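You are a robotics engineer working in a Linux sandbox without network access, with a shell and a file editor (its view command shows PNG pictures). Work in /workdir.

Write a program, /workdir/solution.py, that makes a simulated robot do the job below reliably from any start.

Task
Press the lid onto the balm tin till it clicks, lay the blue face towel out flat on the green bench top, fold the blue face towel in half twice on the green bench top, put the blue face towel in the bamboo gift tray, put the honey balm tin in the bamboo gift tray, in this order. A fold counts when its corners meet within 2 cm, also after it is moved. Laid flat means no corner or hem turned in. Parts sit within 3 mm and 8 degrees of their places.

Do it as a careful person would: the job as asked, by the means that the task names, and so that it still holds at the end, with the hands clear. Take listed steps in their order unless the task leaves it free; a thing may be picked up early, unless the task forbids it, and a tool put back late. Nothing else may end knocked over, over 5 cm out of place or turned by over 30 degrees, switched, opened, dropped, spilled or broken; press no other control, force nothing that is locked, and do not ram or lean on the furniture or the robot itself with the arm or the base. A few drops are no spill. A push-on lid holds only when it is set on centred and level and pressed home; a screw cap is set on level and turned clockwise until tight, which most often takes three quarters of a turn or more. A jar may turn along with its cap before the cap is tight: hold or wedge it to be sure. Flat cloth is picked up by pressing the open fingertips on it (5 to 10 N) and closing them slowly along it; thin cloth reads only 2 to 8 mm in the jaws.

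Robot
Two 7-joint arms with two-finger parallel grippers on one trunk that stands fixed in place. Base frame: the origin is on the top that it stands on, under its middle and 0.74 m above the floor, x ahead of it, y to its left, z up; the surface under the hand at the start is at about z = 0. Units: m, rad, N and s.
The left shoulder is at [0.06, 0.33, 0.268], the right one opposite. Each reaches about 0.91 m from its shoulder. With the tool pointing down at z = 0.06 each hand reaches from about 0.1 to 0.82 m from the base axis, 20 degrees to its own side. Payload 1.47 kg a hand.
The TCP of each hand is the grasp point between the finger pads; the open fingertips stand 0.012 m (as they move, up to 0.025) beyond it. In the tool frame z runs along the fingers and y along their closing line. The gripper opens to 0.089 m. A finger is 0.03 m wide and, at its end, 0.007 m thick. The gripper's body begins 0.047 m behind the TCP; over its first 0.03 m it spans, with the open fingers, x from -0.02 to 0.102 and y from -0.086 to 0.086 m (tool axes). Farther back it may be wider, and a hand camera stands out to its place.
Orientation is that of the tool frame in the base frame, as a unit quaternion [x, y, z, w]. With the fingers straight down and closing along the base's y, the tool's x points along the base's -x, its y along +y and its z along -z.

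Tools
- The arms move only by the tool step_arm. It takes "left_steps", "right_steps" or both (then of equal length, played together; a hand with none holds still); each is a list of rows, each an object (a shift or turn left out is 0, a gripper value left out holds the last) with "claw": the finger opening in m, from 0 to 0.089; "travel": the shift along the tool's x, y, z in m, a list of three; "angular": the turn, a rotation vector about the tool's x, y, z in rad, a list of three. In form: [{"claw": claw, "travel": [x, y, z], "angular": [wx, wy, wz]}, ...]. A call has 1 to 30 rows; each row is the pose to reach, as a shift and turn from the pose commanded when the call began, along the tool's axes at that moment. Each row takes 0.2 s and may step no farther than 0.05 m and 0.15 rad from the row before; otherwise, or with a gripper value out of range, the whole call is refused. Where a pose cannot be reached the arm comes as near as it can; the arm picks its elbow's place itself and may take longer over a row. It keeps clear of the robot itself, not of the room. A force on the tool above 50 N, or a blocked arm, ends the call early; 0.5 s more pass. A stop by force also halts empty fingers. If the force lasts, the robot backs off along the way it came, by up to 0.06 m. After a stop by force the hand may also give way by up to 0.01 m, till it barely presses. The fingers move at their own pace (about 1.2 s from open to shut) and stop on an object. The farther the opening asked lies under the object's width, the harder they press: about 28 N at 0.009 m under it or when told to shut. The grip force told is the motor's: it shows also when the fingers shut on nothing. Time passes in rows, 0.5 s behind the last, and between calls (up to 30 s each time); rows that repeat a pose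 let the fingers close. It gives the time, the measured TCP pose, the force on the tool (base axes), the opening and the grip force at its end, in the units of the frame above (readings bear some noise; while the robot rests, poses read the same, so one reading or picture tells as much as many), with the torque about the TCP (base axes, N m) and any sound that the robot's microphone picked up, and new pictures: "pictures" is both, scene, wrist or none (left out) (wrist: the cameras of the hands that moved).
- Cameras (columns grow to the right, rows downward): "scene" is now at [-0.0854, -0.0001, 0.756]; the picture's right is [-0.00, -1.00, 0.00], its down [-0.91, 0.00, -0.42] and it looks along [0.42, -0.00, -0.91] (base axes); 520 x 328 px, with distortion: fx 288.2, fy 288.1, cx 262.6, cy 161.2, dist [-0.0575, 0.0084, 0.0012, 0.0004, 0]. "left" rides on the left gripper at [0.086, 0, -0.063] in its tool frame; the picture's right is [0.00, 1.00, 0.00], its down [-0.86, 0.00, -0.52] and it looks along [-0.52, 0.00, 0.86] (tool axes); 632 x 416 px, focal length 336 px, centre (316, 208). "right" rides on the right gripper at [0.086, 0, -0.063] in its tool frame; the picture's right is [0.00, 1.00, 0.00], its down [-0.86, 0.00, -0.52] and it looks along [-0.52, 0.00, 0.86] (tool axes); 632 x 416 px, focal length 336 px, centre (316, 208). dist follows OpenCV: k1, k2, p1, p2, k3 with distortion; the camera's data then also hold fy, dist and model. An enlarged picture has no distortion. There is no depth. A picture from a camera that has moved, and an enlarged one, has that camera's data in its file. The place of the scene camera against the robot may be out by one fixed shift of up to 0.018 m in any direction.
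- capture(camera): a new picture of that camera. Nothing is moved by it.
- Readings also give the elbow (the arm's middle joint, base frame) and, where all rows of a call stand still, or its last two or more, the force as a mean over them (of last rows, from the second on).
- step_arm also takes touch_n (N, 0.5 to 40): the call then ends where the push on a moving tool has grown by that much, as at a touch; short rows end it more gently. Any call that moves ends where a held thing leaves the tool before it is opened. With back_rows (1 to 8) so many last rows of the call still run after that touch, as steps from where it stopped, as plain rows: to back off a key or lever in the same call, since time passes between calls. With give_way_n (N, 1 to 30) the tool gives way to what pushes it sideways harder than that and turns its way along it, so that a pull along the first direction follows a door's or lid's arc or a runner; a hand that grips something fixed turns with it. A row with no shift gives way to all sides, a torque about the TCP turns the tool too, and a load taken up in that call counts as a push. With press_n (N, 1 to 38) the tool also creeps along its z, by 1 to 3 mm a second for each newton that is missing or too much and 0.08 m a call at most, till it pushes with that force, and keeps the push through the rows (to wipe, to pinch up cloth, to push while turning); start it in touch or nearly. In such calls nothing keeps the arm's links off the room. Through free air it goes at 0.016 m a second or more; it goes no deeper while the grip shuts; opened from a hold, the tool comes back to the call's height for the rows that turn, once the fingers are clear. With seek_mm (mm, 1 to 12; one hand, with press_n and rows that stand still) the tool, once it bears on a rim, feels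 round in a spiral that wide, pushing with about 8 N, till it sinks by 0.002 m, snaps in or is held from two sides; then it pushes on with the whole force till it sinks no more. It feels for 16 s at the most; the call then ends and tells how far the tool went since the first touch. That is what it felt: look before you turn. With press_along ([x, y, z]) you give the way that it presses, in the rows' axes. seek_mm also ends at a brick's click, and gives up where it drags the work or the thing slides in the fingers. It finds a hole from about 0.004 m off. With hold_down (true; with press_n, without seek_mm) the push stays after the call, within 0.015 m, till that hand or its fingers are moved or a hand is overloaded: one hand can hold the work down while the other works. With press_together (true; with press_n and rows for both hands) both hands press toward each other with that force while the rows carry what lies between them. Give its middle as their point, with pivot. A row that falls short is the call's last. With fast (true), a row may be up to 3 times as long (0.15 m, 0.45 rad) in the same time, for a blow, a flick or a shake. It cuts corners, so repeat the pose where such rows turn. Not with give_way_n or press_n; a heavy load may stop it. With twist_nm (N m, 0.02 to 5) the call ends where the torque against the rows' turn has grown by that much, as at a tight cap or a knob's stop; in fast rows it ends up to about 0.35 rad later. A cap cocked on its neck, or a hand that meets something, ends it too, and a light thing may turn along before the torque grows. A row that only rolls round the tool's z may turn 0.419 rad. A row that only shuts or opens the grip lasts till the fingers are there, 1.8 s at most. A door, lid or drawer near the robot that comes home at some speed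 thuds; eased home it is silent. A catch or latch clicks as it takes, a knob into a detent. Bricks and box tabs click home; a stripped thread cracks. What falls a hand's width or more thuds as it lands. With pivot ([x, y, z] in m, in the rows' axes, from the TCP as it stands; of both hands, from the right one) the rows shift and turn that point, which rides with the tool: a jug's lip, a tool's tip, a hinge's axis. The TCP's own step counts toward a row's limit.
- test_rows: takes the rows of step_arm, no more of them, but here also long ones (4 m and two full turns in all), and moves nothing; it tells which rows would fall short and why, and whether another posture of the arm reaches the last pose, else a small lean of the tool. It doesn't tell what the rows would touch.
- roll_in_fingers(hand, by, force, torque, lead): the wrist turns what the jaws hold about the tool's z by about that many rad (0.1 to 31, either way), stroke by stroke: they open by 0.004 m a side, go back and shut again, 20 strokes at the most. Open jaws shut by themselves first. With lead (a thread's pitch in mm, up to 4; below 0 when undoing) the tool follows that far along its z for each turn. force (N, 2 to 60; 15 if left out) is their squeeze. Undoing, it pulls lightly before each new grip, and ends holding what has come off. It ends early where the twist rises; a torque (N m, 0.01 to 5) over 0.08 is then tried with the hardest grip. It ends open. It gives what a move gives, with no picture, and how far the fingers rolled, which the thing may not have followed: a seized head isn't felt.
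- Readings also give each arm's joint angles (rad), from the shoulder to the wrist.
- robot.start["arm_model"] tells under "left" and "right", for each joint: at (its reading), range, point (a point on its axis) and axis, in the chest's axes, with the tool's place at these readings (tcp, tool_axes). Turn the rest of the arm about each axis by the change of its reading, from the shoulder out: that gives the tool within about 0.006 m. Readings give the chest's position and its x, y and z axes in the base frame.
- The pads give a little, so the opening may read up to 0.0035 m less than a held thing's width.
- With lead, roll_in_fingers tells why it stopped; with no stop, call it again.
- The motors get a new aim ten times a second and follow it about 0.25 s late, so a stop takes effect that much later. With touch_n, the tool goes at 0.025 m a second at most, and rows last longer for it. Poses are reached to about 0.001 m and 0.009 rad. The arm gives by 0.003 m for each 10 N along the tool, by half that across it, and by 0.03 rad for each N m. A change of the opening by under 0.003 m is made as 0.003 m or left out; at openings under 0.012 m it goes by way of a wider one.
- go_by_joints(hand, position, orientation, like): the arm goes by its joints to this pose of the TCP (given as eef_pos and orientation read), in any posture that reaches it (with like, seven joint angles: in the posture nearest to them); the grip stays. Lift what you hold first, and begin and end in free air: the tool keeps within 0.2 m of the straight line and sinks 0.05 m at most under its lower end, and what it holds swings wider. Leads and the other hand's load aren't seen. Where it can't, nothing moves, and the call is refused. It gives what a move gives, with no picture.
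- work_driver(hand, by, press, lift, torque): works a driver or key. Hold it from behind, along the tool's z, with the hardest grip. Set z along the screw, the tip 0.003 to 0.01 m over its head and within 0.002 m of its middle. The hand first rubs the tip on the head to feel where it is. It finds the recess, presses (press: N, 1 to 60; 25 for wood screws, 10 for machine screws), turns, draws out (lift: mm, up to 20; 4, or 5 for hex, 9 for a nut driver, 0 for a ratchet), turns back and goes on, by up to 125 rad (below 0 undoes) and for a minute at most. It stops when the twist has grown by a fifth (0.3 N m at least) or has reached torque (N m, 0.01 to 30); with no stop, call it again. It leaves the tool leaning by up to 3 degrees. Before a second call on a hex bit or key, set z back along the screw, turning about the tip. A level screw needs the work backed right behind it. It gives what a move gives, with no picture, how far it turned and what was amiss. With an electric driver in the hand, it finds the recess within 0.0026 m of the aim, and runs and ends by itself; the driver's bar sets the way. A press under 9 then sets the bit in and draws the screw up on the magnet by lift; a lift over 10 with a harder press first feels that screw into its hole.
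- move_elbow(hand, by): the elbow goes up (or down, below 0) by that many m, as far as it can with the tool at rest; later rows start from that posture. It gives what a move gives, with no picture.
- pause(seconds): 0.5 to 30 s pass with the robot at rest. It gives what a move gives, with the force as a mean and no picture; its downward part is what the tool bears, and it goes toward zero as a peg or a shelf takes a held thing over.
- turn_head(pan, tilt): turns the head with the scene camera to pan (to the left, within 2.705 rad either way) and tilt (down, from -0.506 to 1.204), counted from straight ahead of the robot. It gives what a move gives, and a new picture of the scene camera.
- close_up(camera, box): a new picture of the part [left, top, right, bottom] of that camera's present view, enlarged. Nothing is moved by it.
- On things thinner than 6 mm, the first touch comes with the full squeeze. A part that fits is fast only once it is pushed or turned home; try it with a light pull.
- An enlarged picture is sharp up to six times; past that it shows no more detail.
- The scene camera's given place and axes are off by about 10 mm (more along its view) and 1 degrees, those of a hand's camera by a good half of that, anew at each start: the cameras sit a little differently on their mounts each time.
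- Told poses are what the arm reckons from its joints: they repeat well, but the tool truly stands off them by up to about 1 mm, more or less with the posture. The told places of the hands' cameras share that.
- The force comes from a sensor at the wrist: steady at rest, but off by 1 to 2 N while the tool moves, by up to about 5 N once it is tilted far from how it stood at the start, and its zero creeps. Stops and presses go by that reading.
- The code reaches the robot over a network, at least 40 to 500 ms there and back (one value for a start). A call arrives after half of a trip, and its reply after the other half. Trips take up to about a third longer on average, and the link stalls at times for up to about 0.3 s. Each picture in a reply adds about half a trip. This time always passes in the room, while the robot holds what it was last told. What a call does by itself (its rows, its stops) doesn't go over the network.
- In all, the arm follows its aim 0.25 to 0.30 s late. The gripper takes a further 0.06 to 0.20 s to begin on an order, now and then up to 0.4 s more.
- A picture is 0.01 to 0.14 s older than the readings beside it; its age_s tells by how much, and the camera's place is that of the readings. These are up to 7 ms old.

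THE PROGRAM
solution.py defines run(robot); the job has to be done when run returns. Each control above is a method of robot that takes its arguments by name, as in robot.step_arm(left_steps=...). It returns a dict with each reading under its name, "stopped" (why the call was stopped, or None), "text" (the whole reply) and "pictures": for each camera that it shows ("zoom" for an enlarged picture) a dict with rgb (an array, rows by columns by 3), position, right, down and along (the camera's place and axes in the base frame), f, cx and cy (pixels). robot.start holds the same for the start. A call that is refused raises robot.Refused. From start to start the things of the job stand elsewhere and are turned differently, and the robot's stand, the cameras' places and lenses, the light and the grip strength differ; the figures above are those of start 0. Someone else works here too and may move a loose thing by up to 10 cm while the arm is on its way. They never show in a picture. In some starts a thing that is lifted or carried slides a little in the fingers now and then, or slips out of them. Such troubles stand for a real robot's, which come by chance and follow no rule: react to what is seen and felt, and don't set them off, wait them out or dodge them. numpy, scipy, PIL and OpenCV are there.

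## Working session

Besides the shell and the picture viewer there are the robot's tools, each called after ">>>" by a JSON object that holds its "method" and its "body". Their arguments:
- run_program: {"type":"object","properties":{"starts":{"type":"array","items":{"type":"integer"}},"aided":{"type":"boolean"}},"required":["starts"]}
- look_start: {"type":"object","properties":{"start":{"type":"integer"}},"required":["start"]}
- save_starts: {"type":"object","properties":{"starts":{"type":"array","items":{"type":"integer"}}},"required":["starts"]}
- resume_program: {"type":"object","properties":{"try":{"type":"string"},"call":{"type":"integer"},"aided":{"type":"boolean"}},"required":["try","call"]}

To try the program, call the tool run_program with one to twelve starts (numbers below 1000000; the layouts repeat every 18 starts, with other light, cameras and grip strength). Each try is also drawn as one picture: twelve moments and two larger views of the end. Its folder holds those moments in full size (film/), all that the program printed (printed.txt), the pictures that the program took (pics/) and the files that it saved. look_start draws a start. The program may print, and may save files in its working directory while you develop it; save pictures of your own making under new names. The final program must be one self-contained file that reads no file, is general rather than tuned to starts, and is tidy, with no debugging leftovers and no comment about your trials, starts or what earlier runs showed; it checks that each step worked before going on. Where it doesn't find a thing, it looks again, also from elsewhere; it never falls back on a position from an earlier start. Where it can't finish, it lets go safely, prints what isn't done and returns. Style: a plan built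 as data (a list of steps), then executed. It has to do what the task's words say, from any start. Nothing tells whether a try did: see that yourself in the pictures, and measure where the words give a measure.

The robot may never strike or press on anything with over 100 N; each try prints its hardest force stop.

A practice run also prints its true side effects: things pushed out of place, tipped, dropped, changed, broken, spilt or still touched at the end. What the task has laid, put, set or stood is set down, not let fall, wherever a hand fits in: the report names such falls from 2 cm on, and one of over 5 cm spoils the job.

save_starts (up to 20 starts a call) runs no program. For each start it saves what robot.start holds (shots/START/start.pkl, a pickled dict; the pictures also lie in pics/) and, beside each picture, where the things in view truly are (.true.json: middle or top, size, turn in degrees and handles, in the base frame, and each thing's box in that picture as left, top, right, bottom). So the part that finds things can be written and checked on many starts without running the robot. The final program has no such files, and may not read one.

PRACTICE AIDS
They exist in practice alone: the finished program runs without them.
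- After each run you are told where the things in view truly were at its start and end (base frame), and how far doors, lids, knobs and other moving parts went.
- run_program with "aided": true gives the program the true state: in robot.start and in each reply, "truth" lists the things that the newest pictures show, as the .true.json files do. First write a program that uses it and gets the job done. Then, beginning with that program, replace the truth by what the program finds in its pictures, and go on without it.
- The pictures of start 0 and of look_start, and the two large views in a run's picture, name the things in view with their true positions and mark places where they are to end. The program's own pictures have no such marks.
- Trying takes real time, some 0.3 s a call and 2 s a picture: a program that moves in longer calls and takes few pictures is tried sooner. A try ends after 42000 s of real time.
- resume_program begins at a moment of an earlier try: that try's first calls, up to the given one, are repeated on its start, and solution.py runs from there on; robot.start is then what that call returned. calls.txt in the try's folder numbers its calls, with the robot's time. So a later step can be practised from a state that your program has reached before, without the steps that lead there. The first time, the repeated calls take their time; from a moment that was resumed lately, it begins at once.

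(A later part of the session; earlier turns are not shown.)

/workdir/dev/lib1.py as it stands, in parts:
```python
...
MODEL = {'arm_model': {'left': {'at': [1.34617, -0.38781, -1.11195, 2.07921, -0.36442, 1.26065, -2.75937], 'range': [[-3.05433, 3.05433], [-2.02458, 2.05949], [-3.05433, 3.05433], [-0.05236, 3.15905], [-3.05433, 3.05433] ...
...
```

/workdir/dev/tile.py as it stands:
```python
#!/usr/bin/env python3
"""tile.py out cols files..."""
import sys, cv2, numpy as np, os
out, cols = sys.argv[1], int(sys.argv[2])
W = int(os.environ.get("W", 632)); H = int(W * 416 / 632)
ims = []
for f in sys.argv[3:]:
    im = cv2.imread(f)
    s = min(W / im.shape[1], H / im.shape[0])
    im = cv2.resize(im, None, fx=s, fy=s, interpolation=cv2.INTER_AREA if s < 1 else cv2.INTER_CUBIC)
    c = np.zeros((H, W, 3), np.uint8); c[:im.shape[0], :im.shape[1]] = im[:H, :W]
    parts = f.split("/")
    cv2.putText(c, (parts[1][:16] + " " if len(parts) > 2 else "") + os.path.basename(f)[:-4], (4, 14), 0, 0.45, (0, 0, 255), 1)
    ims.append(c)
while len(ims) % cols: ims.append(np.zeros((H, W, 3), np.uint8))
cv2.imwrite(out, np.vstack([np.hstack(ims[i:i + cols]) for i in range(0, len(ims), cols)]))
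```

View /workdir/v/a.png

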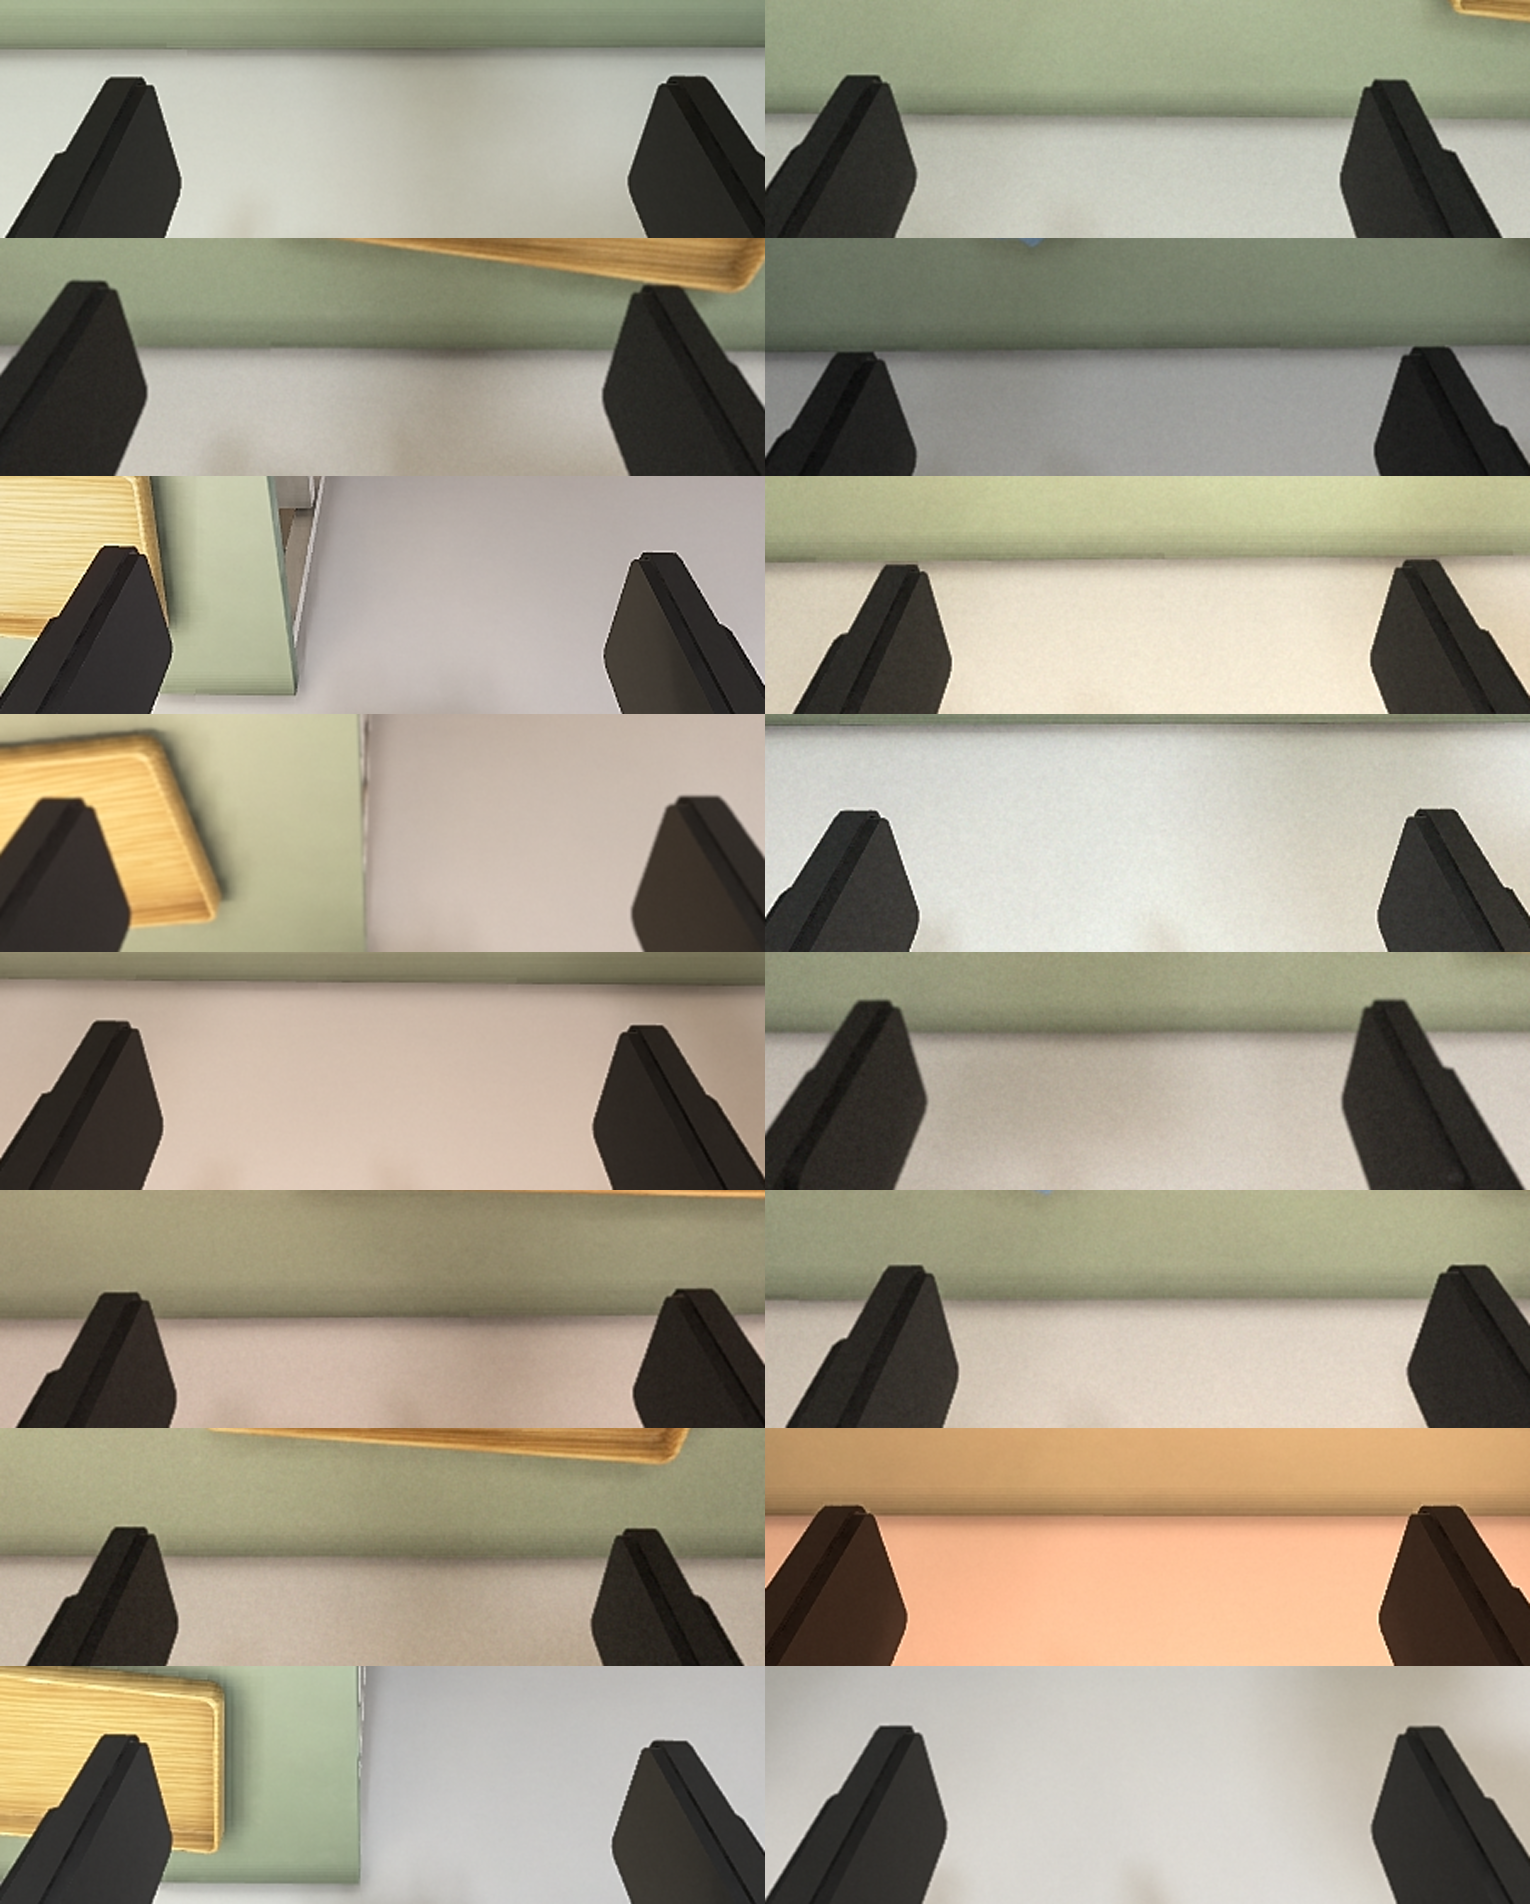

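```bash
cd /workdir; cat > dev/t_colour.py <<'EOF'
import glob,json,numpy as np,cv2,sys,pickle
def chroma(rgb):
    f=np.log(cv2.GaussianBlur(rgb.astype(np.float32),(0,0),1.5)+4)
    return np.dstack([f[...,0]-f[...,1], f[...,2]-f[...,1]]), f[...,1]
for f in sorted(glob.glob('runs/018_start7/pics/*_left.png')+glob.glob('runs/017_start7/pics/*_left.png')+glob.glob('runs/016_start7/pics/*_right.png')):
    rgb=cv2.imread(f)[...,::-1]; c,l=chroma(rgb)
    g=(c[...,0]<0.05)&(c[...,1]<-0.12)&(c[...,1]>-0.5)&(l>4.2)
    b=(c[...,1]-c[...,0]>0.1)&(l>4.2)
    o=(c[...,0]>0.2)&(l>4.2)
    m=lambda k: (f"{k.mean():.2f}",np.round(np.median(c[k],0),3).tolist(),np.median(rgb[k],0).tolist()) if k.sum()>500 else None
    print(f[5:],m(g),m(b),m(o))
EOF
python3 dev/t_colour.py | awk 'NR%3==0' | cut -c1-220
```

```text
016_start7/pics/086_right.png ('0.49', [0.006000000052154064, -0.20999999344348907], [134.0, 133.0, 105.0]) ('0.40', [-0.12600000202655792, 0.08299999684095383], [155.0, 177.0, 192.0]) None
016_start7/pics/090_right.png ('0.47', [0.009999999776482582, -0.19300000369548798], [165.0, 163.0, 133.0]) ('0.32', [-0.18299999833106995, 0.13199999928474426], [116.0, 140.0, 161.0]) ('0.10', [0.24799999594688416, -0.5
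017_start7/pics/098_left.png ('0.08', [0.04500000178813934, -0.18000000715255737], [140.0, 134.0, 111.0]) ('0.26', [-0.07800000160932541, 0.07900000363588333], [148.0, 161.0, 175.0]) None
017_start7/pics/102_left.png None ('0.21', [-0.08900000154972076, 0.07599999755620956], [132.0, 144.0, 156.0]) ('0.49', [0.296999990940094, -0.47699999809265137], [185.0, 134.0, 84.0])
018_start7/pics/099_left.png ('0.07', [0.04500000178813934, -0.18299999833106995], [127.0, 122.0, 101.0]) ('0.25', [-0.07800000160932541, 0.07900000363588333], [134.0, 145.0, 158.0]) None
018_start7/pics/103_left.png ('0.00', [0.04399999976158142, -0.13099999725818634], [254.0, 243.0, 214.0]) ('0.08', [-0.07100000232458115, 0.05900000035762787], [173.0, 187.0, 199.0]) ('0.49', [0.28600001335144043, -0.467
```

```bash
cd /workdir; ls runs/018_start7 runs/018_start7/pics | tail -n 30; cat runs/018_start7/pics/106_left.json; cat > dev/t_fing.py <<'EOF'
import pickle,numpy as np,cv2
from scipy.spatial.transform import Rotation as Rot
def marks(rgb):
    g=cv2.GaussianBlur(rgb.astype(np.float32).mean(2),(0,0),0.7)
    H,W=g.shape
    dark=np.percentile(g[-40:],15); light=np.median(g[H//2:H*3//4])
    m=(g<dark+0.4*(light-dark)).astype(np.uint8)
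    m=cv2.morphologyEx(m,cv2.MORPH_OPEN,np.ones((5,5)))
    n,lab=cv2.connectedComponents(m)
    out=[]
    for sl,sg in ((slice(0,W//2),1),(slice(W//2,W),-1)):
        l=np.bincount(lab[-10:,sl].ravel(),minlength=n)[1:].argmax()+1
        v,u=np.nonzero(lab==l)
        top=v.min()
        k=(v>=top+8)&(v<=top+40)
        inner=np.mean([sg*(sg*u[v==r]).max() for r in range(top+10,top+40)])
        tv=np.mean([v[u==c].min() for c in range(int(u[v<top+3].mean())-4,int(u[v<top+3].mean())+5)])
        out.append((inner,tv,u[v<top+3].mean()))
    return np.array(out)
A=[]
for s in range(18):
    st=pickle.load(open(f'/workdir/shots/{s}/start.pkl','rb'))
    for h in ['left','right']:
        p=st['pictures'][h]; m=marks(p['rgb']); A.append(m); print(s,h,np.round(m.ravel(),1), np.round(m[:,0]-m[:,2],1))
A=np.array(A); print(A.mean(0),A.std(0))
R=Rot.from_quat(st['right_orientation']).as_matrix()
print(R.T@(p['position']-np.array(st['right_eef_pos'])),R.T@p['right'],R.T@p['down'],R.T@p['along'])
EOF
python3 dev/t_fing.py
```

```text
runs/018_start7:
calls.txt
film
film.png
pics
printed.txt
solution.py

runs/018_start7/pics:
099_left.json
099_left.png
101_left.json
101_left.png
101_scene.json
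101_scene.png
102_left.json
102_left.png
102_scene.json
102_scene.png
103_left.json
103_left.png
103_scene.json
103_scene.png
105_left.json
105_left.png
106_left.json
106_left.png
108_zoom.json
108_zoom.png
{"position": [0.586, 0.3322, 0.3147], "right": [0.0031, -1.0, 0.0032], "down": [-0.8594, -0.001, 0.5113], "along": [-0.5113, -0.0043, -0.8594], "f": 336.5, "cx": 316.0, "cy": 208.0, "age_s": 0.052}0 left [185.1 286.  163.3 471.2 285.  494.5] [ 21.8 -23.3]
0 right [168.2 284.  146.1 437.  287.  457.4] [ 22.1 -20.4]
1 left [163.8 266.  140.7 455.7 268.  478.9] [ 23.2 -23.2]
1 right [165.7 307.  142.3 459.4 304.  481.4] [ 23.4 -21.9]
2 left [181.  281.3 158.7 455.6 285.  477.2] [ 22.3 -21.5]
2 right [189.7 292.  169.5 455.4 289.  475.7] [ 20.2 -20.3]
3 left [150.9 290.  125.3 475.9 289.  501.2] [ 25.5 -25.3]
3 right [167.8 297.  144.7 461.5 296.  484.3] [ 23.2 -22.8]
4 left [199.5 279.  179.7 454.9 276.  475.2] [ 19.9 -20.3]
4 right [146.3 285.  123.5 428.9 287.  448.7] [ 22.8 -19.8]
5 left [176.7 283.  155.8 451.2 280.  471.8] [ 20.8 -20.6]
5 right [190.7 280.  171.3 452.3 279.  472. ] [ 19.3 -19.7]
6 left [175.6 281.  154.8 449.2 283.  470.4] [ 20.8 -21.1]
6 right [174.3 269.  153.5 437.8 269.  457. ] [ 20.8 -19.2]
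7 left [182.5 301.  160.2 474.8 298.  498. ] [ 22.3 -23.2]
7 right [193.3 285.  172.2 480.  285.  503.7] [ 21.2 -23.6]
8 left [190.9 258.  171.8 443.5 255.  462.2] [ 19.  -18.7]
8 right [177.6 312.  154.7 473.1 312.  495.7] [ 23.  -22.7]
9 left [185.8 299.  165.7 446.3 299.  466.5] [ 20.2 -20.2]
9 right [159.5 286.  135.2 463.6 286.  487. ] [ 24.3 -23.4]
10 left [191.5 263.  172.7 442.6 264.  462.2] [ 18.8 -19.6]
10 right [165.8 276.  142.8 466.1 278.  489.7] [ 22.9 -23.5]
11 left [187.4 282.  166.3 460.9 281.  483. ] [ 21.1 -22.1]
11 right [155.3 279.  131.6 446.9 274.  468.3] [ 23.7 -21.4]
12 left [180.9 280.1 159.2 461.2 284.  483.7] [ 21.7 -22.5]
12 right [186.6 275.2 166.5 456.6 276.  477.8] [ 20.1 -21.3]
13 left [171.5 292.  149.  462.3 291.  484.4] [ 22.6 -22.1]
13 right [194.8 289.  174.5 469.9 291.  492.3] [ 20.3 -22.4]
14 left [144.5 292.  117.  510.8 291.1 539.1] [ 27.5 -28.3]
14 right [179.  260.  158.  451.7 259.  472.2] [ 21.  -20.4]
15 left [178.9 282.2 157.4 458.5 285.  480.3] [ 21.6 -21.9]
15 right [166.2 277.  143.3 458.7 276.  480.8] [ 22.9 -22.1]
16 left [162.6 296.  138.5 475.6 299.  500.2] [ 24.1 -24.6]
16 right [173.  301.  150.  475.2 299.  498.9] [ 23.  -23.7]
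17 left [149.9 288.  126.2 453.7 287.  477. ] [ 23.7 -23.3]
17 right [170.5 287.  148.1 457.8 286.  479.7] [ 22.4 -21.9]
[[174.53611111 284.4691358  152.49682016]
 [459.3287037  284.25308642 481.34234013]] [[14.18243213 12.0721457  15.76954555]
 [14.68351758 11.97249394 16.3906914 ]]
[ 0.08647503 -0.00052497 -0.06257215] [1.30259739e-03 1.00000260e+00 2.97394805e-04] [-0.85583649  0.00116351 -0.51739273] [-5.17389363e-01  4.10637379e-04  8.55837379e-01]
```

```bash
cd /workdir; python3 - <<'EOF'
import pickle,numpy as np,json
from scipy.spatial.transform import Rotation as Rot
np.set_printoptions(precision=4,suppress=True,linewidth=200)
for s in [0,3,8,14]:
    st=pickle.load(open(f'/workdir/shots/{s}/start.pkl','rb'))
    for h in ['left','right']:
        p=st['pictures'][h];R=Rot.from_quat(st[h+'_orientation']).as_matrix()
        print(s,h,R.T@(p['position']-np.array(st[h+'_eef_pos'])),R.T@p['along'],p['f'])
print(open('shots/14/pics/000_left.true.json').read())
print(open('shots/14/pics/000_right.true.json').read())
EOF
W=632 dev/tile.py v/a.png 2 shots/14/pics/000_left.png shots/14/pics/000_right.png shots/9/pics/000_right.png shots/8/pics/000_left.png
```

```text
0 left [ 0.0851 -0.     -0.0637] [-0.5169 -0.      0.856 ] 336.5
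0 right [ 0.0865 -0.0005 -0.0628] [-0.5181  0.0006  0.8553] 336.5
3 left [ 0.086   0.0005 -0.0636] [-0.5161  0.0008  0.8565] 336.5
3 right [ 0.0863 -0.0005 -0.062 ] [-0.5165  0.0006  0.8563] 336.5
8 left [ 0.0871 -0.0004 -0.0615] [-0.5162 -0.0019  0.8565] 336.5
8 right [ 0.0866  0.0001 -0.0625] [-0.5162 -0.0031  0.8564] 336.5
14 left [ 0.0863  0.0007 -0.0638] [-0.5163 -0.0008  0.8564] 336.5
14 right [ 0.0872 -0.0001 -0.0623] [-0.5169 -0.0015  0.856 ] 336.5
{"time_s": 0.0, "things": [{"name": "balm tin lid", "centre": [0.228, 0.438, 0.013], "size": [0.054, 0.054, 0.012], "yaw": 104.0, "tilt": 15, "foot_top_z": [-0.002, 0.028]}, {"name": "blue face towel", "centre": [0.334, -0.19, 0.02], "corners": [[0.315, -0.078, 0.025], [0.185, -0.214, 0.004], [0.327, -0.279, 0.013], [0.45, -0.214, 0.021]], "top_z": 0.06, "own_corners": [[0.341, -0.083, 0.013], [0.421, -0.135, 0.003], [0.396, -0.147, 0.009], [0.185, -0.214, 0.004]], "lies_open": 0.26}, {"name": "green bench top", "top": [0.265, 0.055, 0.0], "size": [1.19, 0.755], "yaw": -90.0}, {"name": "bamboo gift tray inside", "top": [0.401, 0.386, 0.005], "size": [0.2, 0.326], "yaw": -2.0}, {"name": "honey balm tin", "centre": [0.24, 0.268, 0.022], "size": [0.051, 0.051, 0.026], "yaw": 95.0, "tilt": 0, "foot_top_z": [0.009, 0.035]}, {"name": "bamboo gift tray", "centre": [0.401, 0.386, 0.014], "size": [0.215, 0.34, 0.028], "yaw": -2.0, "tilt": 0, "foot_top_z": [0.0, 0.028], "box": [245, 3, 619, 218]}, {"name": "balm board", "centre": [0.207, 0.35, 0.005], "size": [0.17, 0.085, 0.009], "yaw": -90.0, "tilt": 0, "foot_top_z": [0.0, 0.009]}]}
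{"time_s": 0.0, "things": [{"name": "balm tin lid", "centre": [0.228, 0.438, 0.013], "size": [0.054, 0.054, 0.012], "yaw": 104.0, "tilt": 15, "foot_top_z": [-0.002, 0.028]}, {"name": "blue face towel", "centre": [0.334, -0.19, 0.02], "corners": [[0.315, -0.078, 0.025], [0.185, -0.214, 0.004], [0.327, -0.279, 0.013], [0.45, -0.214, 0.021]], "top_z": 0.06, "own_corners": [[0.341, -0.083, 0.013], [0.421, -0.135, 0.003], [0.396, -0.147, 0.009], [0.185, -0.214, 0.004]], "lies_open": 0.26, "box": [89, 0, 300, 103]}, {"name": "green bench top", "top": [0.265, 0.055, 0.0], "size": [1.19, 0.755], "yaw": -90.0}, {"name": "bamboo gift tray inside", "top": [0.401, 0.386, 0.005], "size": [0.2, 0.326], "yaw": -2.0}, {"name": "honey balm tin", "centre": [0.24, 0.268, 0.022], "size": [0.051, 0.051, 0.026], "yaw": 95.0, "tilt": 0, "foot_top_z": [0.009, 0.035]}, {"name": "bamboo gift tray", "centre": [0.401, 0.386, 0.014], "size": [0.215, 0.34, 0.028], "yaw": -2.0, "tilt": 0, "foot_top_z": [0.0, 0.028], "box": [595, 54, 632, 153]}, {"name": "balm board", "centre": [0.207, 0.35, 0.005], "size": [0.17, 0.085, 0.009], "yaw": -90.0, "tilt": 0, "foot_top_z": [0.0, 0.009]}]}
```

View /workdir/v/a.png

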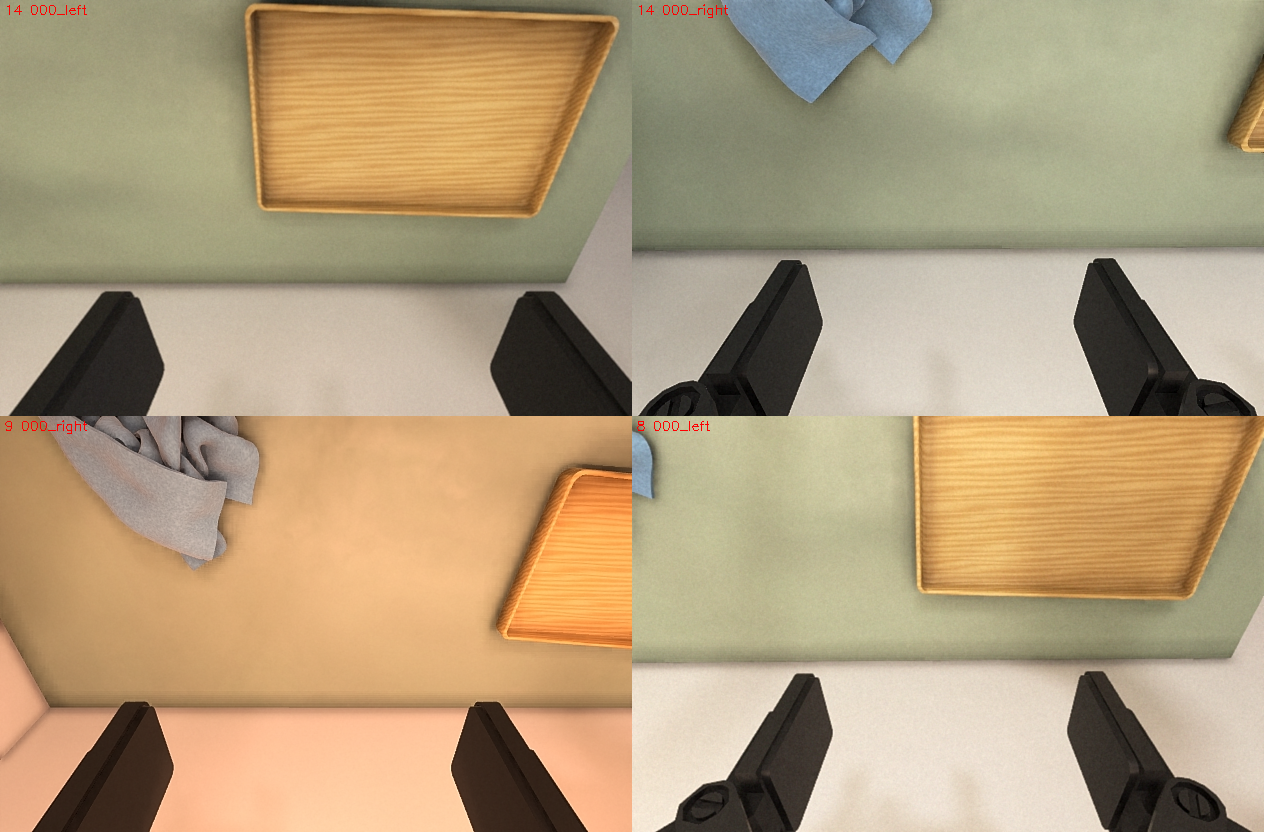

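```bash
mkdir -p /workdir/src; cd /workdir; cat > src/a_core.py <<'EOF'
"""Close the balm tin, flatten and fold the face towel, and pack both into the gift tray."""
import cv2
import numpy as np
from scipy.optimize import least_squares
from scipy.spatial.transform import Rotation

SIDE = {"left": 1.0, "right": -1.0}
BASE = {"left": np.array([0.06, 0.33]), "right": np.array([0.06, -0.33])}
OPEN = 0.089            # widest opening of a gripper
TIP = 0.0245            # nearly shut fingertips beyond the TCP
WRIST = 0.271           # wrist behind those fingertips
SHOULDER_Z = 0.268


class Trouble(Exception):
    """A step did not go as it should."""


# ---------------------------------------------------------------- geometry

def unit(v):
    return np.asarray(v, float) / np.linalg.norm(v)


def way(a):
    return np.array([np.cos(a), np.sin(a)])


def angle(v):
    return float(np.arctan2(v[1], v[0]))


def wrap(a):
    return (a + np.pi) % (2 * np.pi) - np.pi


def across(v):
    return np.array([-v[1], v[0]])


def gap(a, b):
    return float(np.linalg.norm(np.subtract(a[:2], b[:2])))


def pose(xy, z, heading, lean=(0.0, 0.0)):
    """A hand's pose: the place of the shut fingertips, the direction of the camera's side,
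    and the horizontal direction that the fingers point to, times their angle from the plumb."""
    return np.array([xy[0], xy[1], z, heading, lean[0], lean[1]], float)


def axes(p):
    c, s = way(p[3])
    return Rotation.from_rotvec([p[5], -p[4], 0]).as_matrix() @ np.array([[c, s, 0], [s, -c, 0], [0, 0, -1.0]])


def tcp(p):
    return p[:3] - TIP * axes(p)[:, 2]


def raised(p, z):
    return np.r_[p[:2], z, p[3:]]


def backed(p, by):
    return np.r_[p[:3] - by * axes(p)[:, 2], p[3:]]


def shortening(width):
    """How far the fingertips draw back as the jaws open."""
    return TIP + 0.030 - np.sqrt(0.055 ** 2 - (width / 2 - 0.009) ** 2)


def azimuth(hand, xy):
    return angle(np.asarray(xy)[:2] - BASE[hand])


def nearest_heading(hand, xy, heading, prefer=None):
    """The same closing line, turned by half turns into the wrist's range."""
    outward = azimuth(hand, xy)
    options = [a for a in heading + np.pi * np.arange(-3, 4) if abs(a - outward) <= 2.55]
    return min(options, key=lambda a: abs(a - (outward if prefer is None else prefer)))


def overreach(hand, p):
    """How far the wrist would be too near to its shoulder or too far from it."""
    wrist = backed(p, WRIST)
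    out, up = gap(wrist, BASE[hand]), wrist[2] - SHOULDER_Z
    return max(0.0, 0.205 - out, np.hypot(out - 0.076, up) - 0.62)


def in_reach(hand, p, along=None):
    """The pose with the least added lean, radial or along a given line, that the arm reaches."""
    along = way(azimuth(hand, p)) if along is None else along
    options = [p + np.r_[0, 0, 0, 0, along * a] for a in sorted(np.arange(-0.6, 0.61, 0.025), key=abs)]
    return min(options, key=lambda o: round(overreach(hand, o), 3))


# ---------------------------------------------------------------- arms

class Arm:
    """One arm's kinematics, to foresee where its elbow goes."""

    def __init__(self, start, hand):
        model, chest = start["arm_model"][hand], np.array(start["chest position"])
        self.hand = hand
        self.at, self.range = np.array(model["at"]), np.array(model["range"])
        self.points, self.tcp = np.array(model["point"]) + chest, np.array(model["tcp"]) + chest
        self.axes = np.array([unit(a) for a in model["axis"]])
        self.tool = np.array(model["tool_axes"]).T
        self.skews = [np.cross(np.eye(3), a) for a in self.axes]

    def chain(self, q):
        turn, shift, points, lines = np.eye(3), np.zeros(3), np.empty((7, 3)), np.empty((7, 3))
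        for i, (k, point, a) in enumerate(zip(self.skews, self.points, q - self.at)):
            points[i], lines[i] = turn @ point + shift, turn @ self.axes[i]
            turn = turn @ (np.eye(3) + np.sin(a) * k + (1 - np.cos(a)) * k @ k)
            shift = points[i] - turn @ point
        return turn @ self.tcp + shift, turn @ self.tool, points, lines

    def follow(self, q, p, rounds):
        """The joint angles after the least motion towards a pose, and the error left."""
        goal, frame = tcp(p), axes(p)
        for _ in range(rounds):
            place, tool, points, lines = self.chain(q)
            error = np.r_[goal - place, cv2.Rodrigues(frame @ tool.T)[0].ravel()]
            if np.abs(error).max() < 2e-4:
                break
            jacobian = np.vstack([np.cross(lines, place - points).T, lines.T])
            step = jacobian.T @ np.linalg.solve(jacobian @ jacobian.T + 1e-4 * np.eye(6), error)
            q = q + step * min(1, 0.4 / np.abs(step).max())
        return q, np.abs(error).max()

    def posture(self, p, swivel):
        """Joint angles for a pose with the elbow swung inward by about so much."""
        outward, sign = azimuth(self.hand, p), -SIDE[self.hand]
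        seed = [sign * outward - swivel, -0.3, swivel, 2.2, 0.3 * swivel, 1.2, sign * (outward - p[3])]
        return self.follow(np.array(seed), p, 25)

    def strain(self, q, walls):
        """How badly a posture crowds the walls or the joints' limits."""
        _, _, points, lines = self.chain(q)
        out = SIDE[self.hand] * lines[3]
        forearm = points[4] + 0.2 * SIDE[self.hand] * lines[4]
        balls = np.array([points[3] + 0.085 * out, points[3] - 0.02 * out, forearm + 0.07 * out,
                          points[4] + 0.03 * lines[5], points[4] - 0.03 * lines[5]])
        room = min(walls[0] - balls[:, 0].max(), balls[:, 1].min() - walls[1]) - 0.05
        play = np.minimum(q - self.range[:, 0], self.range[:, 1] - q) / [0.3, 0.3, 0.3, 0.06, 0.3, 0.3, 0.5]
        return 4 * max(0.0, 1 - room / 0.05) ** 2 + (np.maximum(0, 1 - play) ** 2).sum()

    def worst_strain(self, q, rows, walls):
        worst = 0.0
        for p in rows:
            q, error = self.follow(q, p, 4)
            worst = max(worst, self.strain(q, walls) + (error > 0.004) * (3 + 50 * error))
        return worst


def rows_along(starts, paths, step):
    """Even rows through the hands' waypoints, as many for one hand as for the other."""
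    rows, last = {hand: [] for hand in paths}, dict(starts)
    for goals in zip(*paths.values()):
        moves = {hand: goal - last[hand] for hand, goal in zip(paths, goals)}
        count = max(1, *(int(np.ceil(max((np.linalg.norm(m[:3]) + TIP * np.linalg.norm(m[4:])) / step,
                                         np.linalg.norm(m[3:]) / 0.135))) for m in moves.values()))
        for hand, move in moves.items():
            rows[hand] += [last[hand] + move * (i + 1) / count for i in range(count)]
            last[hand] = last[hand] + move
    return rows


class Rig:
    """The robot, moved by poses in the base frame."""

    def __init__(self, robot):
        self.robot, self.state = robot, robot.start
        self.arms = {hand: Arm(robot.start, hand) for hand in SIDE}
        self.walls = np.array([0.58, -0.48])    # x ahead and y to the right: taken as near until they are seen

    def call(self, name, **arguments):
        try:
            reply = getattr(self.robot, name)(**arguments)
        except self.robot.Refused as refusal:
            raise Trouble(f"{name} was refused: {refusal}") from refusal
        if "left_eef_pos" in reply:
            self.state = reply
        return reply

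    def width(self, hand):
        return self.state[hand + "_width"]

    def force(self, hand):
        return np.array(self.state[hand + "_wrist_force"])

    def frame(self, hand):
        return np.array(self.state[hand + "_eef_pos"]), Rotation.from_quat(self.state[hand + "_orientation"]).as_matrix()

    def pose(self, hand):
        place, tool = self.frame(hand)
        slant = np.hypot(*tool[:2, 2])
        lean = tool[:2, 2] / max(slant, 1e-9) * np.arctan2(slant, -tool[2, 2])
        heading = angle(Rotation.from_rotvec([-lean[1], lean[0], 0]).apply(tool[:, 0]))
        q = self.state[hand + "_joint angles"]
        wound = -SIDE[hand] * (q[0] + q[2] - q[6])
        tip = place + TIP * tool[:, 2]
        return pose(tip, tip[2], wound + wrap(heading - wound), lean)

    def ease_posture(self, hand, rows):
        """Swings the elbow beforehand if the rows would take it near a wall or a limit."""
        arm, here, q = self.arms[hand], self.pose(hand), np.array(self.state[hand + "_joint angles"])
        strain = arm.worst_strain(q, rows, self.walls)
        if strain < 0.3 or here[2] < 0.06:
            return
        postures = [p for p, error in (arm.posture(here, s) for s in np.arange(-0.8, 1.7, 0.3)) if error < 0.002]
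        costs = [arm.worst_strain(p, [here] + rows, self.walls) + 0.03 * np.abs(p - q).max() for p in postures]
        if costs and min(costs) < strain - 0.2:
            self.call("go_by_joints", hand=hand, position=tcp(here).tolist(), like=postures[np.argmin(costs)].tolist(),
                      orientation=Rotation.from_matrix(axes(here)).as_quat().tolist())

    def move(self, paths, step=0.045, claw=None, rest=0, ahead=None, **options):
        """Leads the hands through their waypoints; `ahead` holds those that are to follow later.
        Tells whether a touch ended the move."""
        paths = {hand: np.atleast_2d(path) for hand, path in paths.items()}
        rows = rows_along({hand: self.pose(hand) for hand in paths}, paths, step)
        for hand in paths:
            later = rows_along({hand: rows[hand][-1]}, {hand: (ahead or {}).get(hand, [])}, 0.045)[hand]
            self.ease_posture(hand, rows[hand] + later)
            rows[hand] += rows[hand][-1:] * rest
        grip = {} if claw is None else {"claw": claw}
        for first in range(0, len(next(iter(rows.values()))), 30):
            steps = {}
            for hand in paths:
                place, tool = self.frame(hand)
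                steps[hand + "_steps"] = [dict(grip, travel=(tool.T @ (tcp(p) - place)).tolist(),
                                               angular=Rotation.from_matrix(tool.T @ axes(p)).as_rotvec().tolist())
                                          for p in rows[hand][first:first + 30]]
            stopped = self.call("step_arm", **steps, **options)["stopped"]
            if stopped and "as much as was asked" in stopped:
                return True
            if stopped:
                raise Trouble(stopped)
        for hand, path in paths.items():
            if np.linalg.norm(self.pose(hand)[:3] - path[-1][:3]) > 0.012:
                raise Trouble(f"the {hand} hand fell short")
        return False

    def arc(self, hand, goal, height):
        """Waypoints up, round the arm's base and down to a pose."""
        here = self.pose(hand)
        top = max(height, min(here[2], goal[2]))
        first, last = raised(here, max(top, here[2])), raised(goal, max(top, goal[2]))
        points = []
        for t in np.linspace(0, 1, 7):
            p = first + t * (last - first)
            bow = (1 - t) * min(gap(first, BASE[hand]), 0.28) + t * min(gap(last, BASE[hand]), 0.28)
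            p[:2] = BASE[hand] + max(gap(p, BASE[hand]), bow) * way(azimuth(hand, p))
            points.append(in_reach(hand, p))
        return points + [goal]

    def travel(self, goals, height=0.12, **options):
        """Takes the hands to their poses through free air."""
        self.move({hand: self.arc(hand, goal, height) for hand, goal in goals.items()}, **options)

    def set_claw(self, hands, *widths, **options):
        return self.call("step_arm", **{hand + "_steps": [{"claw": w} for w in widths] for hand in hands}, **options)
EOF
cat > dev/log.py <<'EOF'


# ================= development only =================
import time as _time, pickle as _pickle, json as _json
np.set_printoptions(precision=3, suppress=True, linewidth=200)
_MODEL = MODEL_HERE
class Logged:
    def __init__(self, robot):
        self._r, self.Refused, self.n, self.t0, self.quiet = robot, robot.Refused, 0, _time.time(), False
        self.start = dict(robot.start)
        if "arm_model" not in self.start: self.start["arm_model"] = _MODEL["arm_model"]
        self.truths = {}
        self._note(self.start)
        self.last = self.start
    def _note(self, out):
        for t in out.get("truth", []): self.truths[t["name"]] = t
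    def __getattr__(self, name):
        def f(**kw):
            out = getattr(self._r, name)(**kw)
            self.n += 1; self._note(out)
            if "left_eef_pos" in out: self.last = out
            notes = [l[:200] for l in out["text"].split("\n") if not l.startswith(("left_","right_","chest","head","clock","stopped in","picture")) and "joints allow" not in l and "times; it has" not in l]
            st = out.get("stopped") or ""
            if notes or (st and "as much as was asked" not in st) or name == "go_by_joints": print(f"   [{self.n}] {name}", st[:120], notes)
            if out.get("pictures") and out.get("truth"):
                with open("truth.jsonl", "a") as g: g.write(_json.dumps({"n": self.n, "cams": {k: np.asarray(p["position"]).tolist() for k, p in out["pictures"].items()}, "state": {k: v for k, v in out.items() if k.startswith(("left_","right_","clock"))}, "truth": out["truth"]}) + "\n")
            return out
        return f
    def show(self, tag, rig, *hands, things=()):
        o = self.last
        s = f"[{self.n}] t={o['clock']} real={_time.time()-self.t0:.0f} {tag}"
        for h in hands: s += f" | {h[0]} {np.round(rig.pose(h),4)} F{o[h+'_wrist_force']} w={o[h+'_width']} g={o[h+'_gripper_force']}"
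        for n in things:
            t = self.truths.get(n)
            if t and n == "blue face towel": s += f"\n      own {t['own_corners']} open {t['lies_open']} top {t['top_z']}"
            elif t: s += f"\n      {n} {t['centre']} tilt {t.get('tilt')}"
        print(s)
EOF
python3 - <<'EOF'
import re
src=open('/workdir/dev/lib1.py').read()
m=re.search(r'^MODEL = (.*)$',src,re.M).group(1)
s=open('/workdir/dev/log.py').read().replace('MODEL_HERE',m); open('/workdir/dev/log.py','w').write(s)
EOF
cat src/a_core.py dev/log.py - > solution.py <<'EOF'
TIN, LID = "honey balm tin", "balm tin lid"
def run(robot):
    L = Logged(robot); r = Rig(L)
    def cap(h): return L.capture(camera=h)
    r.travel({"right": pose((0.33, -0.25), 0.31, 2.4), "left": pose(BASE["left"] + 0.31 * way(0.9), 0.25, 0.9)}, claw=OPEN)
    cap("right"); cap("left")
    t = L.truths["green bench top"]; r.walls = np.array((t["top"][0] + 0.3775, t["top"][1] - 0.595))
    r.travel({"right": pose((0.36, -0.33), 0.31, 0.0), "left": pose(BASE["left"] + 0.33 * way(-0.1), 0.22, -0.1)}); cap("left")
    r.travel({"left": pose(BASE["left"] + 0.27 * way(-1.1), 0.22, -1.1)}); cap("left")
    L.show("surveyed", r, "left", things=[TIN, LID])
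    dy = t["top"][1]
    spots = {TIN: np.array([0.30, dy + 0.03]), LID: np.array([0.30, dy - 0.06])}
    H = -0.4
    for name, z, w in ((TIN, 0.013, 0.051), (LID, 0.002, 0.054)):
        c = np.array(L.truths[name]["centre"]); az = azimuth("left", c)
        if c[2] > 0.009 and name == LID: z = 0.010
        g = in_reach("left", pose(c, z, az))
        lam = np.linalg.norm(g[4:]); g[2] += 0.015 * np.sin(lam) - shortening(w); g[:2] -= way(az) * 0.025 * lam
        r.travel({"left": backed(g, 0.10)}); cap("left")
        r.move({"left": backed(g, 0.03)}, claw=0.075)
        hit = r.move({"left": g}, touch_n=4); L.show(f"down {hit}", r, "left")
        r.set_claw(["left"], 0.03); cap("left"); L.show("gripped", r, "left", things=[name])
        lean = Rotation.from_rotvec([0, 0, H - az]).apply([g[4], g[5], 0])[:2]
        p = pose(spots[name] - way(H) * 0.025 * lam, g[2] + 0.004, H, lean)
        r.travel({"left": p}, height=g[2] + 0.035)
        hit = r.move({"left": raised(p, g[2] - 0.016)}, step=0.002, touch_n=2); L.show(f"set {hit}", r, "left")
        r.set_claw(["left"], 0.08); cap("left"); L.show("released", r, "left", things=[name])
        z = (0.008 if name == TIN else 0.002) - shortening(w)
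        for hd in (H, H - np.pi / 2):
            r.move({"left": pose(spots[name], z + 0.001, hd)})
            r.set_claw(["left"], 0.03); cap("left"); L.show("squeezed", r, "left", things=[name])
            if name == TIN or hd == H: r.set_claw(["left"], 0.08)
    over = pose(spots[TIN], z + 0.001 + 0.031, H - np.pi / 2)
    r.travel({"left": over}, height=0.04); cap("left"); L.show("over", r, "left", things=[TIN, LID])
    hit = r.move({"left": raised(over, 0.01)}, step=0.002, touch_n=3); cap("left"); L.show(f"touch {hit}", r, "left", things=[TIN, LID])
    for f in (8, 20, 36):
        o = r.call("step_arm", left_steps=[{}] * 6, press_n=f); cap("left"); L.show(f"press {f}", r, "left", things=[TIN, LID])
    r.set_claw(["left"], 0.08)
    r.move({"left": raised(over, 0.10)}); cap("left"); L.show("clear", r, "left", things=[TIN, LID])
    r.move({"left": raised(over, 0.04)}, claw=0.02, rest=3)
    hit = r.move({"left": raised(over, 0.02)}, step=0.002, touch_n=3); L.show(f"touch {hit}", r, "left")
    for f in (8, 38):
        o = r.call("step_arm", left_steps=[{}] * 6, press_n=f); L.show(f"press {f}", r, "left")
    r.move({"left": raised(over, 0.12)}); r.set_claw(["left"], OPEN); cap("left"); L.show("clear", r, "left", things=[TIN, LID])
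EOF
```

```text
(no output)
```

>>> {"method": "run_program", "body": {"starts": [11], "aided": true}}

```text
start 11: the program crashed; ended at 89 s after 62 calls; force stops 1, the hardest at 61 N; side effects: none; picture: runs/019_start11/film.png
truly, at the start (base frame, m): balm tin lid middle [0.2, 0.346, 0.012], turned -168.0 degrees; blue face towel middle [0.423, -0.347, 0.021], its own corners [[0.429, -0.239, 0.017], [0.511, -0.291, 0.003], [0.494, -0.311, 0.015], [0.277, -0.379, 0.003]], 26% lying open; green bench top top [0.314, 0.005, 0.0], turned -90.0 degrees; bamboo gift tray inside top [0.476, 0.315, 0.005], turned -9.0 degrees; honey balm tin middle [0.252, 0.222, 0.022], turned -105.0 degrees; balm board middle [0.257, 0.3, 0.005], turned -90.0 degrees; bamboo gift tray middle [0.476, 0.315, 0.014], turned -9.0 degrees
truly, at the end (base frame, m): balm tin lid middle [0.301, 0.033, 0.022], turned 168.0 degrees; blue face towel middle [0.423, -0.347, 0.021], its own corners [[0.429, -0.239, 0.017], [0.511, -0.291, 0.003], [0.494, -0.311, 0.015], [0.277, -0.379, 0.003]], 26% lying open; green bench top top [0.314, 0.005, 0.0], turned -90.0 degrees; bamboo gift tray inside top [0.476, 0.315, 0.005], turned -9.0 degrees; honey balm tin middle [0.301, 0.033, 0.013], turned -98.0 degrees; balm board middle [0.257, 0.3, 0.005], turned -90.0 degrees; bamboo gift tray middle [0.476, 0.315, 0.014], turned -9.0 degrees
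ture  ['taken']
[52] t=74.9 real=83 press 20 | l [ 0.301  0.033  0.014 -1.977  0.002  0.001] F[-3.3, 3.6, 18.7] w=0.0532 g=28.2
      honey balm tin [0.301, 0.033, 0.013] tilt 0
      balm tin lid [0.301, 0.032, 0.023] tilt 0
   [53] step_arm stopped in row 6 (left hand): the force on the tool passed its limit at 61 N (the readings are from after the stop); the ['heard: snap', 'stops so far: 1, the hardest at 61 N']
   [54] capture  ['taken']
[54] t=76.7 real=86 press 36 | l [ 0.301  0.033 -0.002 -1.972  0.001  0.003] F[-0.1, 0.5, 1.4] w=0.0528 g=28.0
      honey balm tin [0.301, 0.033, 0.013] tilt 0
      balm tin lid [0.301, 0.033, 0.022] tilt 0
   [55] step_arm  ['stops so far: 1, the hardest at 61 N']
   [56] step_arm  ['stops so far: 1, the hardest at 61 N']
   [57] capture  ['taken']
[57] t=79.4 real=89 clear | l [ 0.299  0.035  0.1   -1.972  0.003 -0.001] F[-0.1, 0.1, -0.1] w=0.08 g=0.0
      honey balm tin [0.301, 0.033, 0.013] tilt 0
      balm tin lid [0.301, 0.033, 0.022] tilt 0
   [58] step_arm  ['stops so far: 1, the hardest at 61 N']
   [59] step_arm stopped in row 7 (left hand): the force on the tool changed by as much as was asked; the commanded pose now lies on the  ['stops so far: 1, the hardest at 61 N']
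[59] t=83.2 real=92 touch True | l [ 0.301  0.035  0.029 -1.974 -0.002 -0.001] F[0.2, -0.7, 1.1] w=0.02 g=0.1
   [60] step_arm  ['stops so far: 1, the hardest at 61 N']
[60] t=85.0 real=94 press 8 | l [ 0.301  0.035  0.029 -1.972  0.002  0.001] F[0.4, 2.4, 8.0] w=0.02 g=0.1
   [61] step_arm  ['stops so far: 1, the hardest at 61 N']
[61] t=87.6 real=97 press 38 | l [ 0.303  0.032  0.027 -1.974 -0.001  0.002] F[-3.5, 7.2, 36.8] w=0.0232 g=7.7
   [62] step_arm stopped in row 2 (left hand): the held thing left the tool; the commanded pose is now the measured one ['stops so far: 1, the hardest at 61 N']
Traceback (most recent call last):
  File "solution.py", line 345, in run
    r.move({"left": raised(over, 0.12)}); r.set_claw(["left"], OPEN); cap("left"); L.show("clear", r, "left", things=[TIN, LID])
    ~~~~~~^^^^^^^^^^^^^^^^^^^^^^^^^^^^^^
  File "solution.py", line 240, in move
    raise Trouble(stopped)
<run_path>.Trouble: stopped in row 2 (left hand): the held thing left the tool; the commanded pose is now the measured one
```

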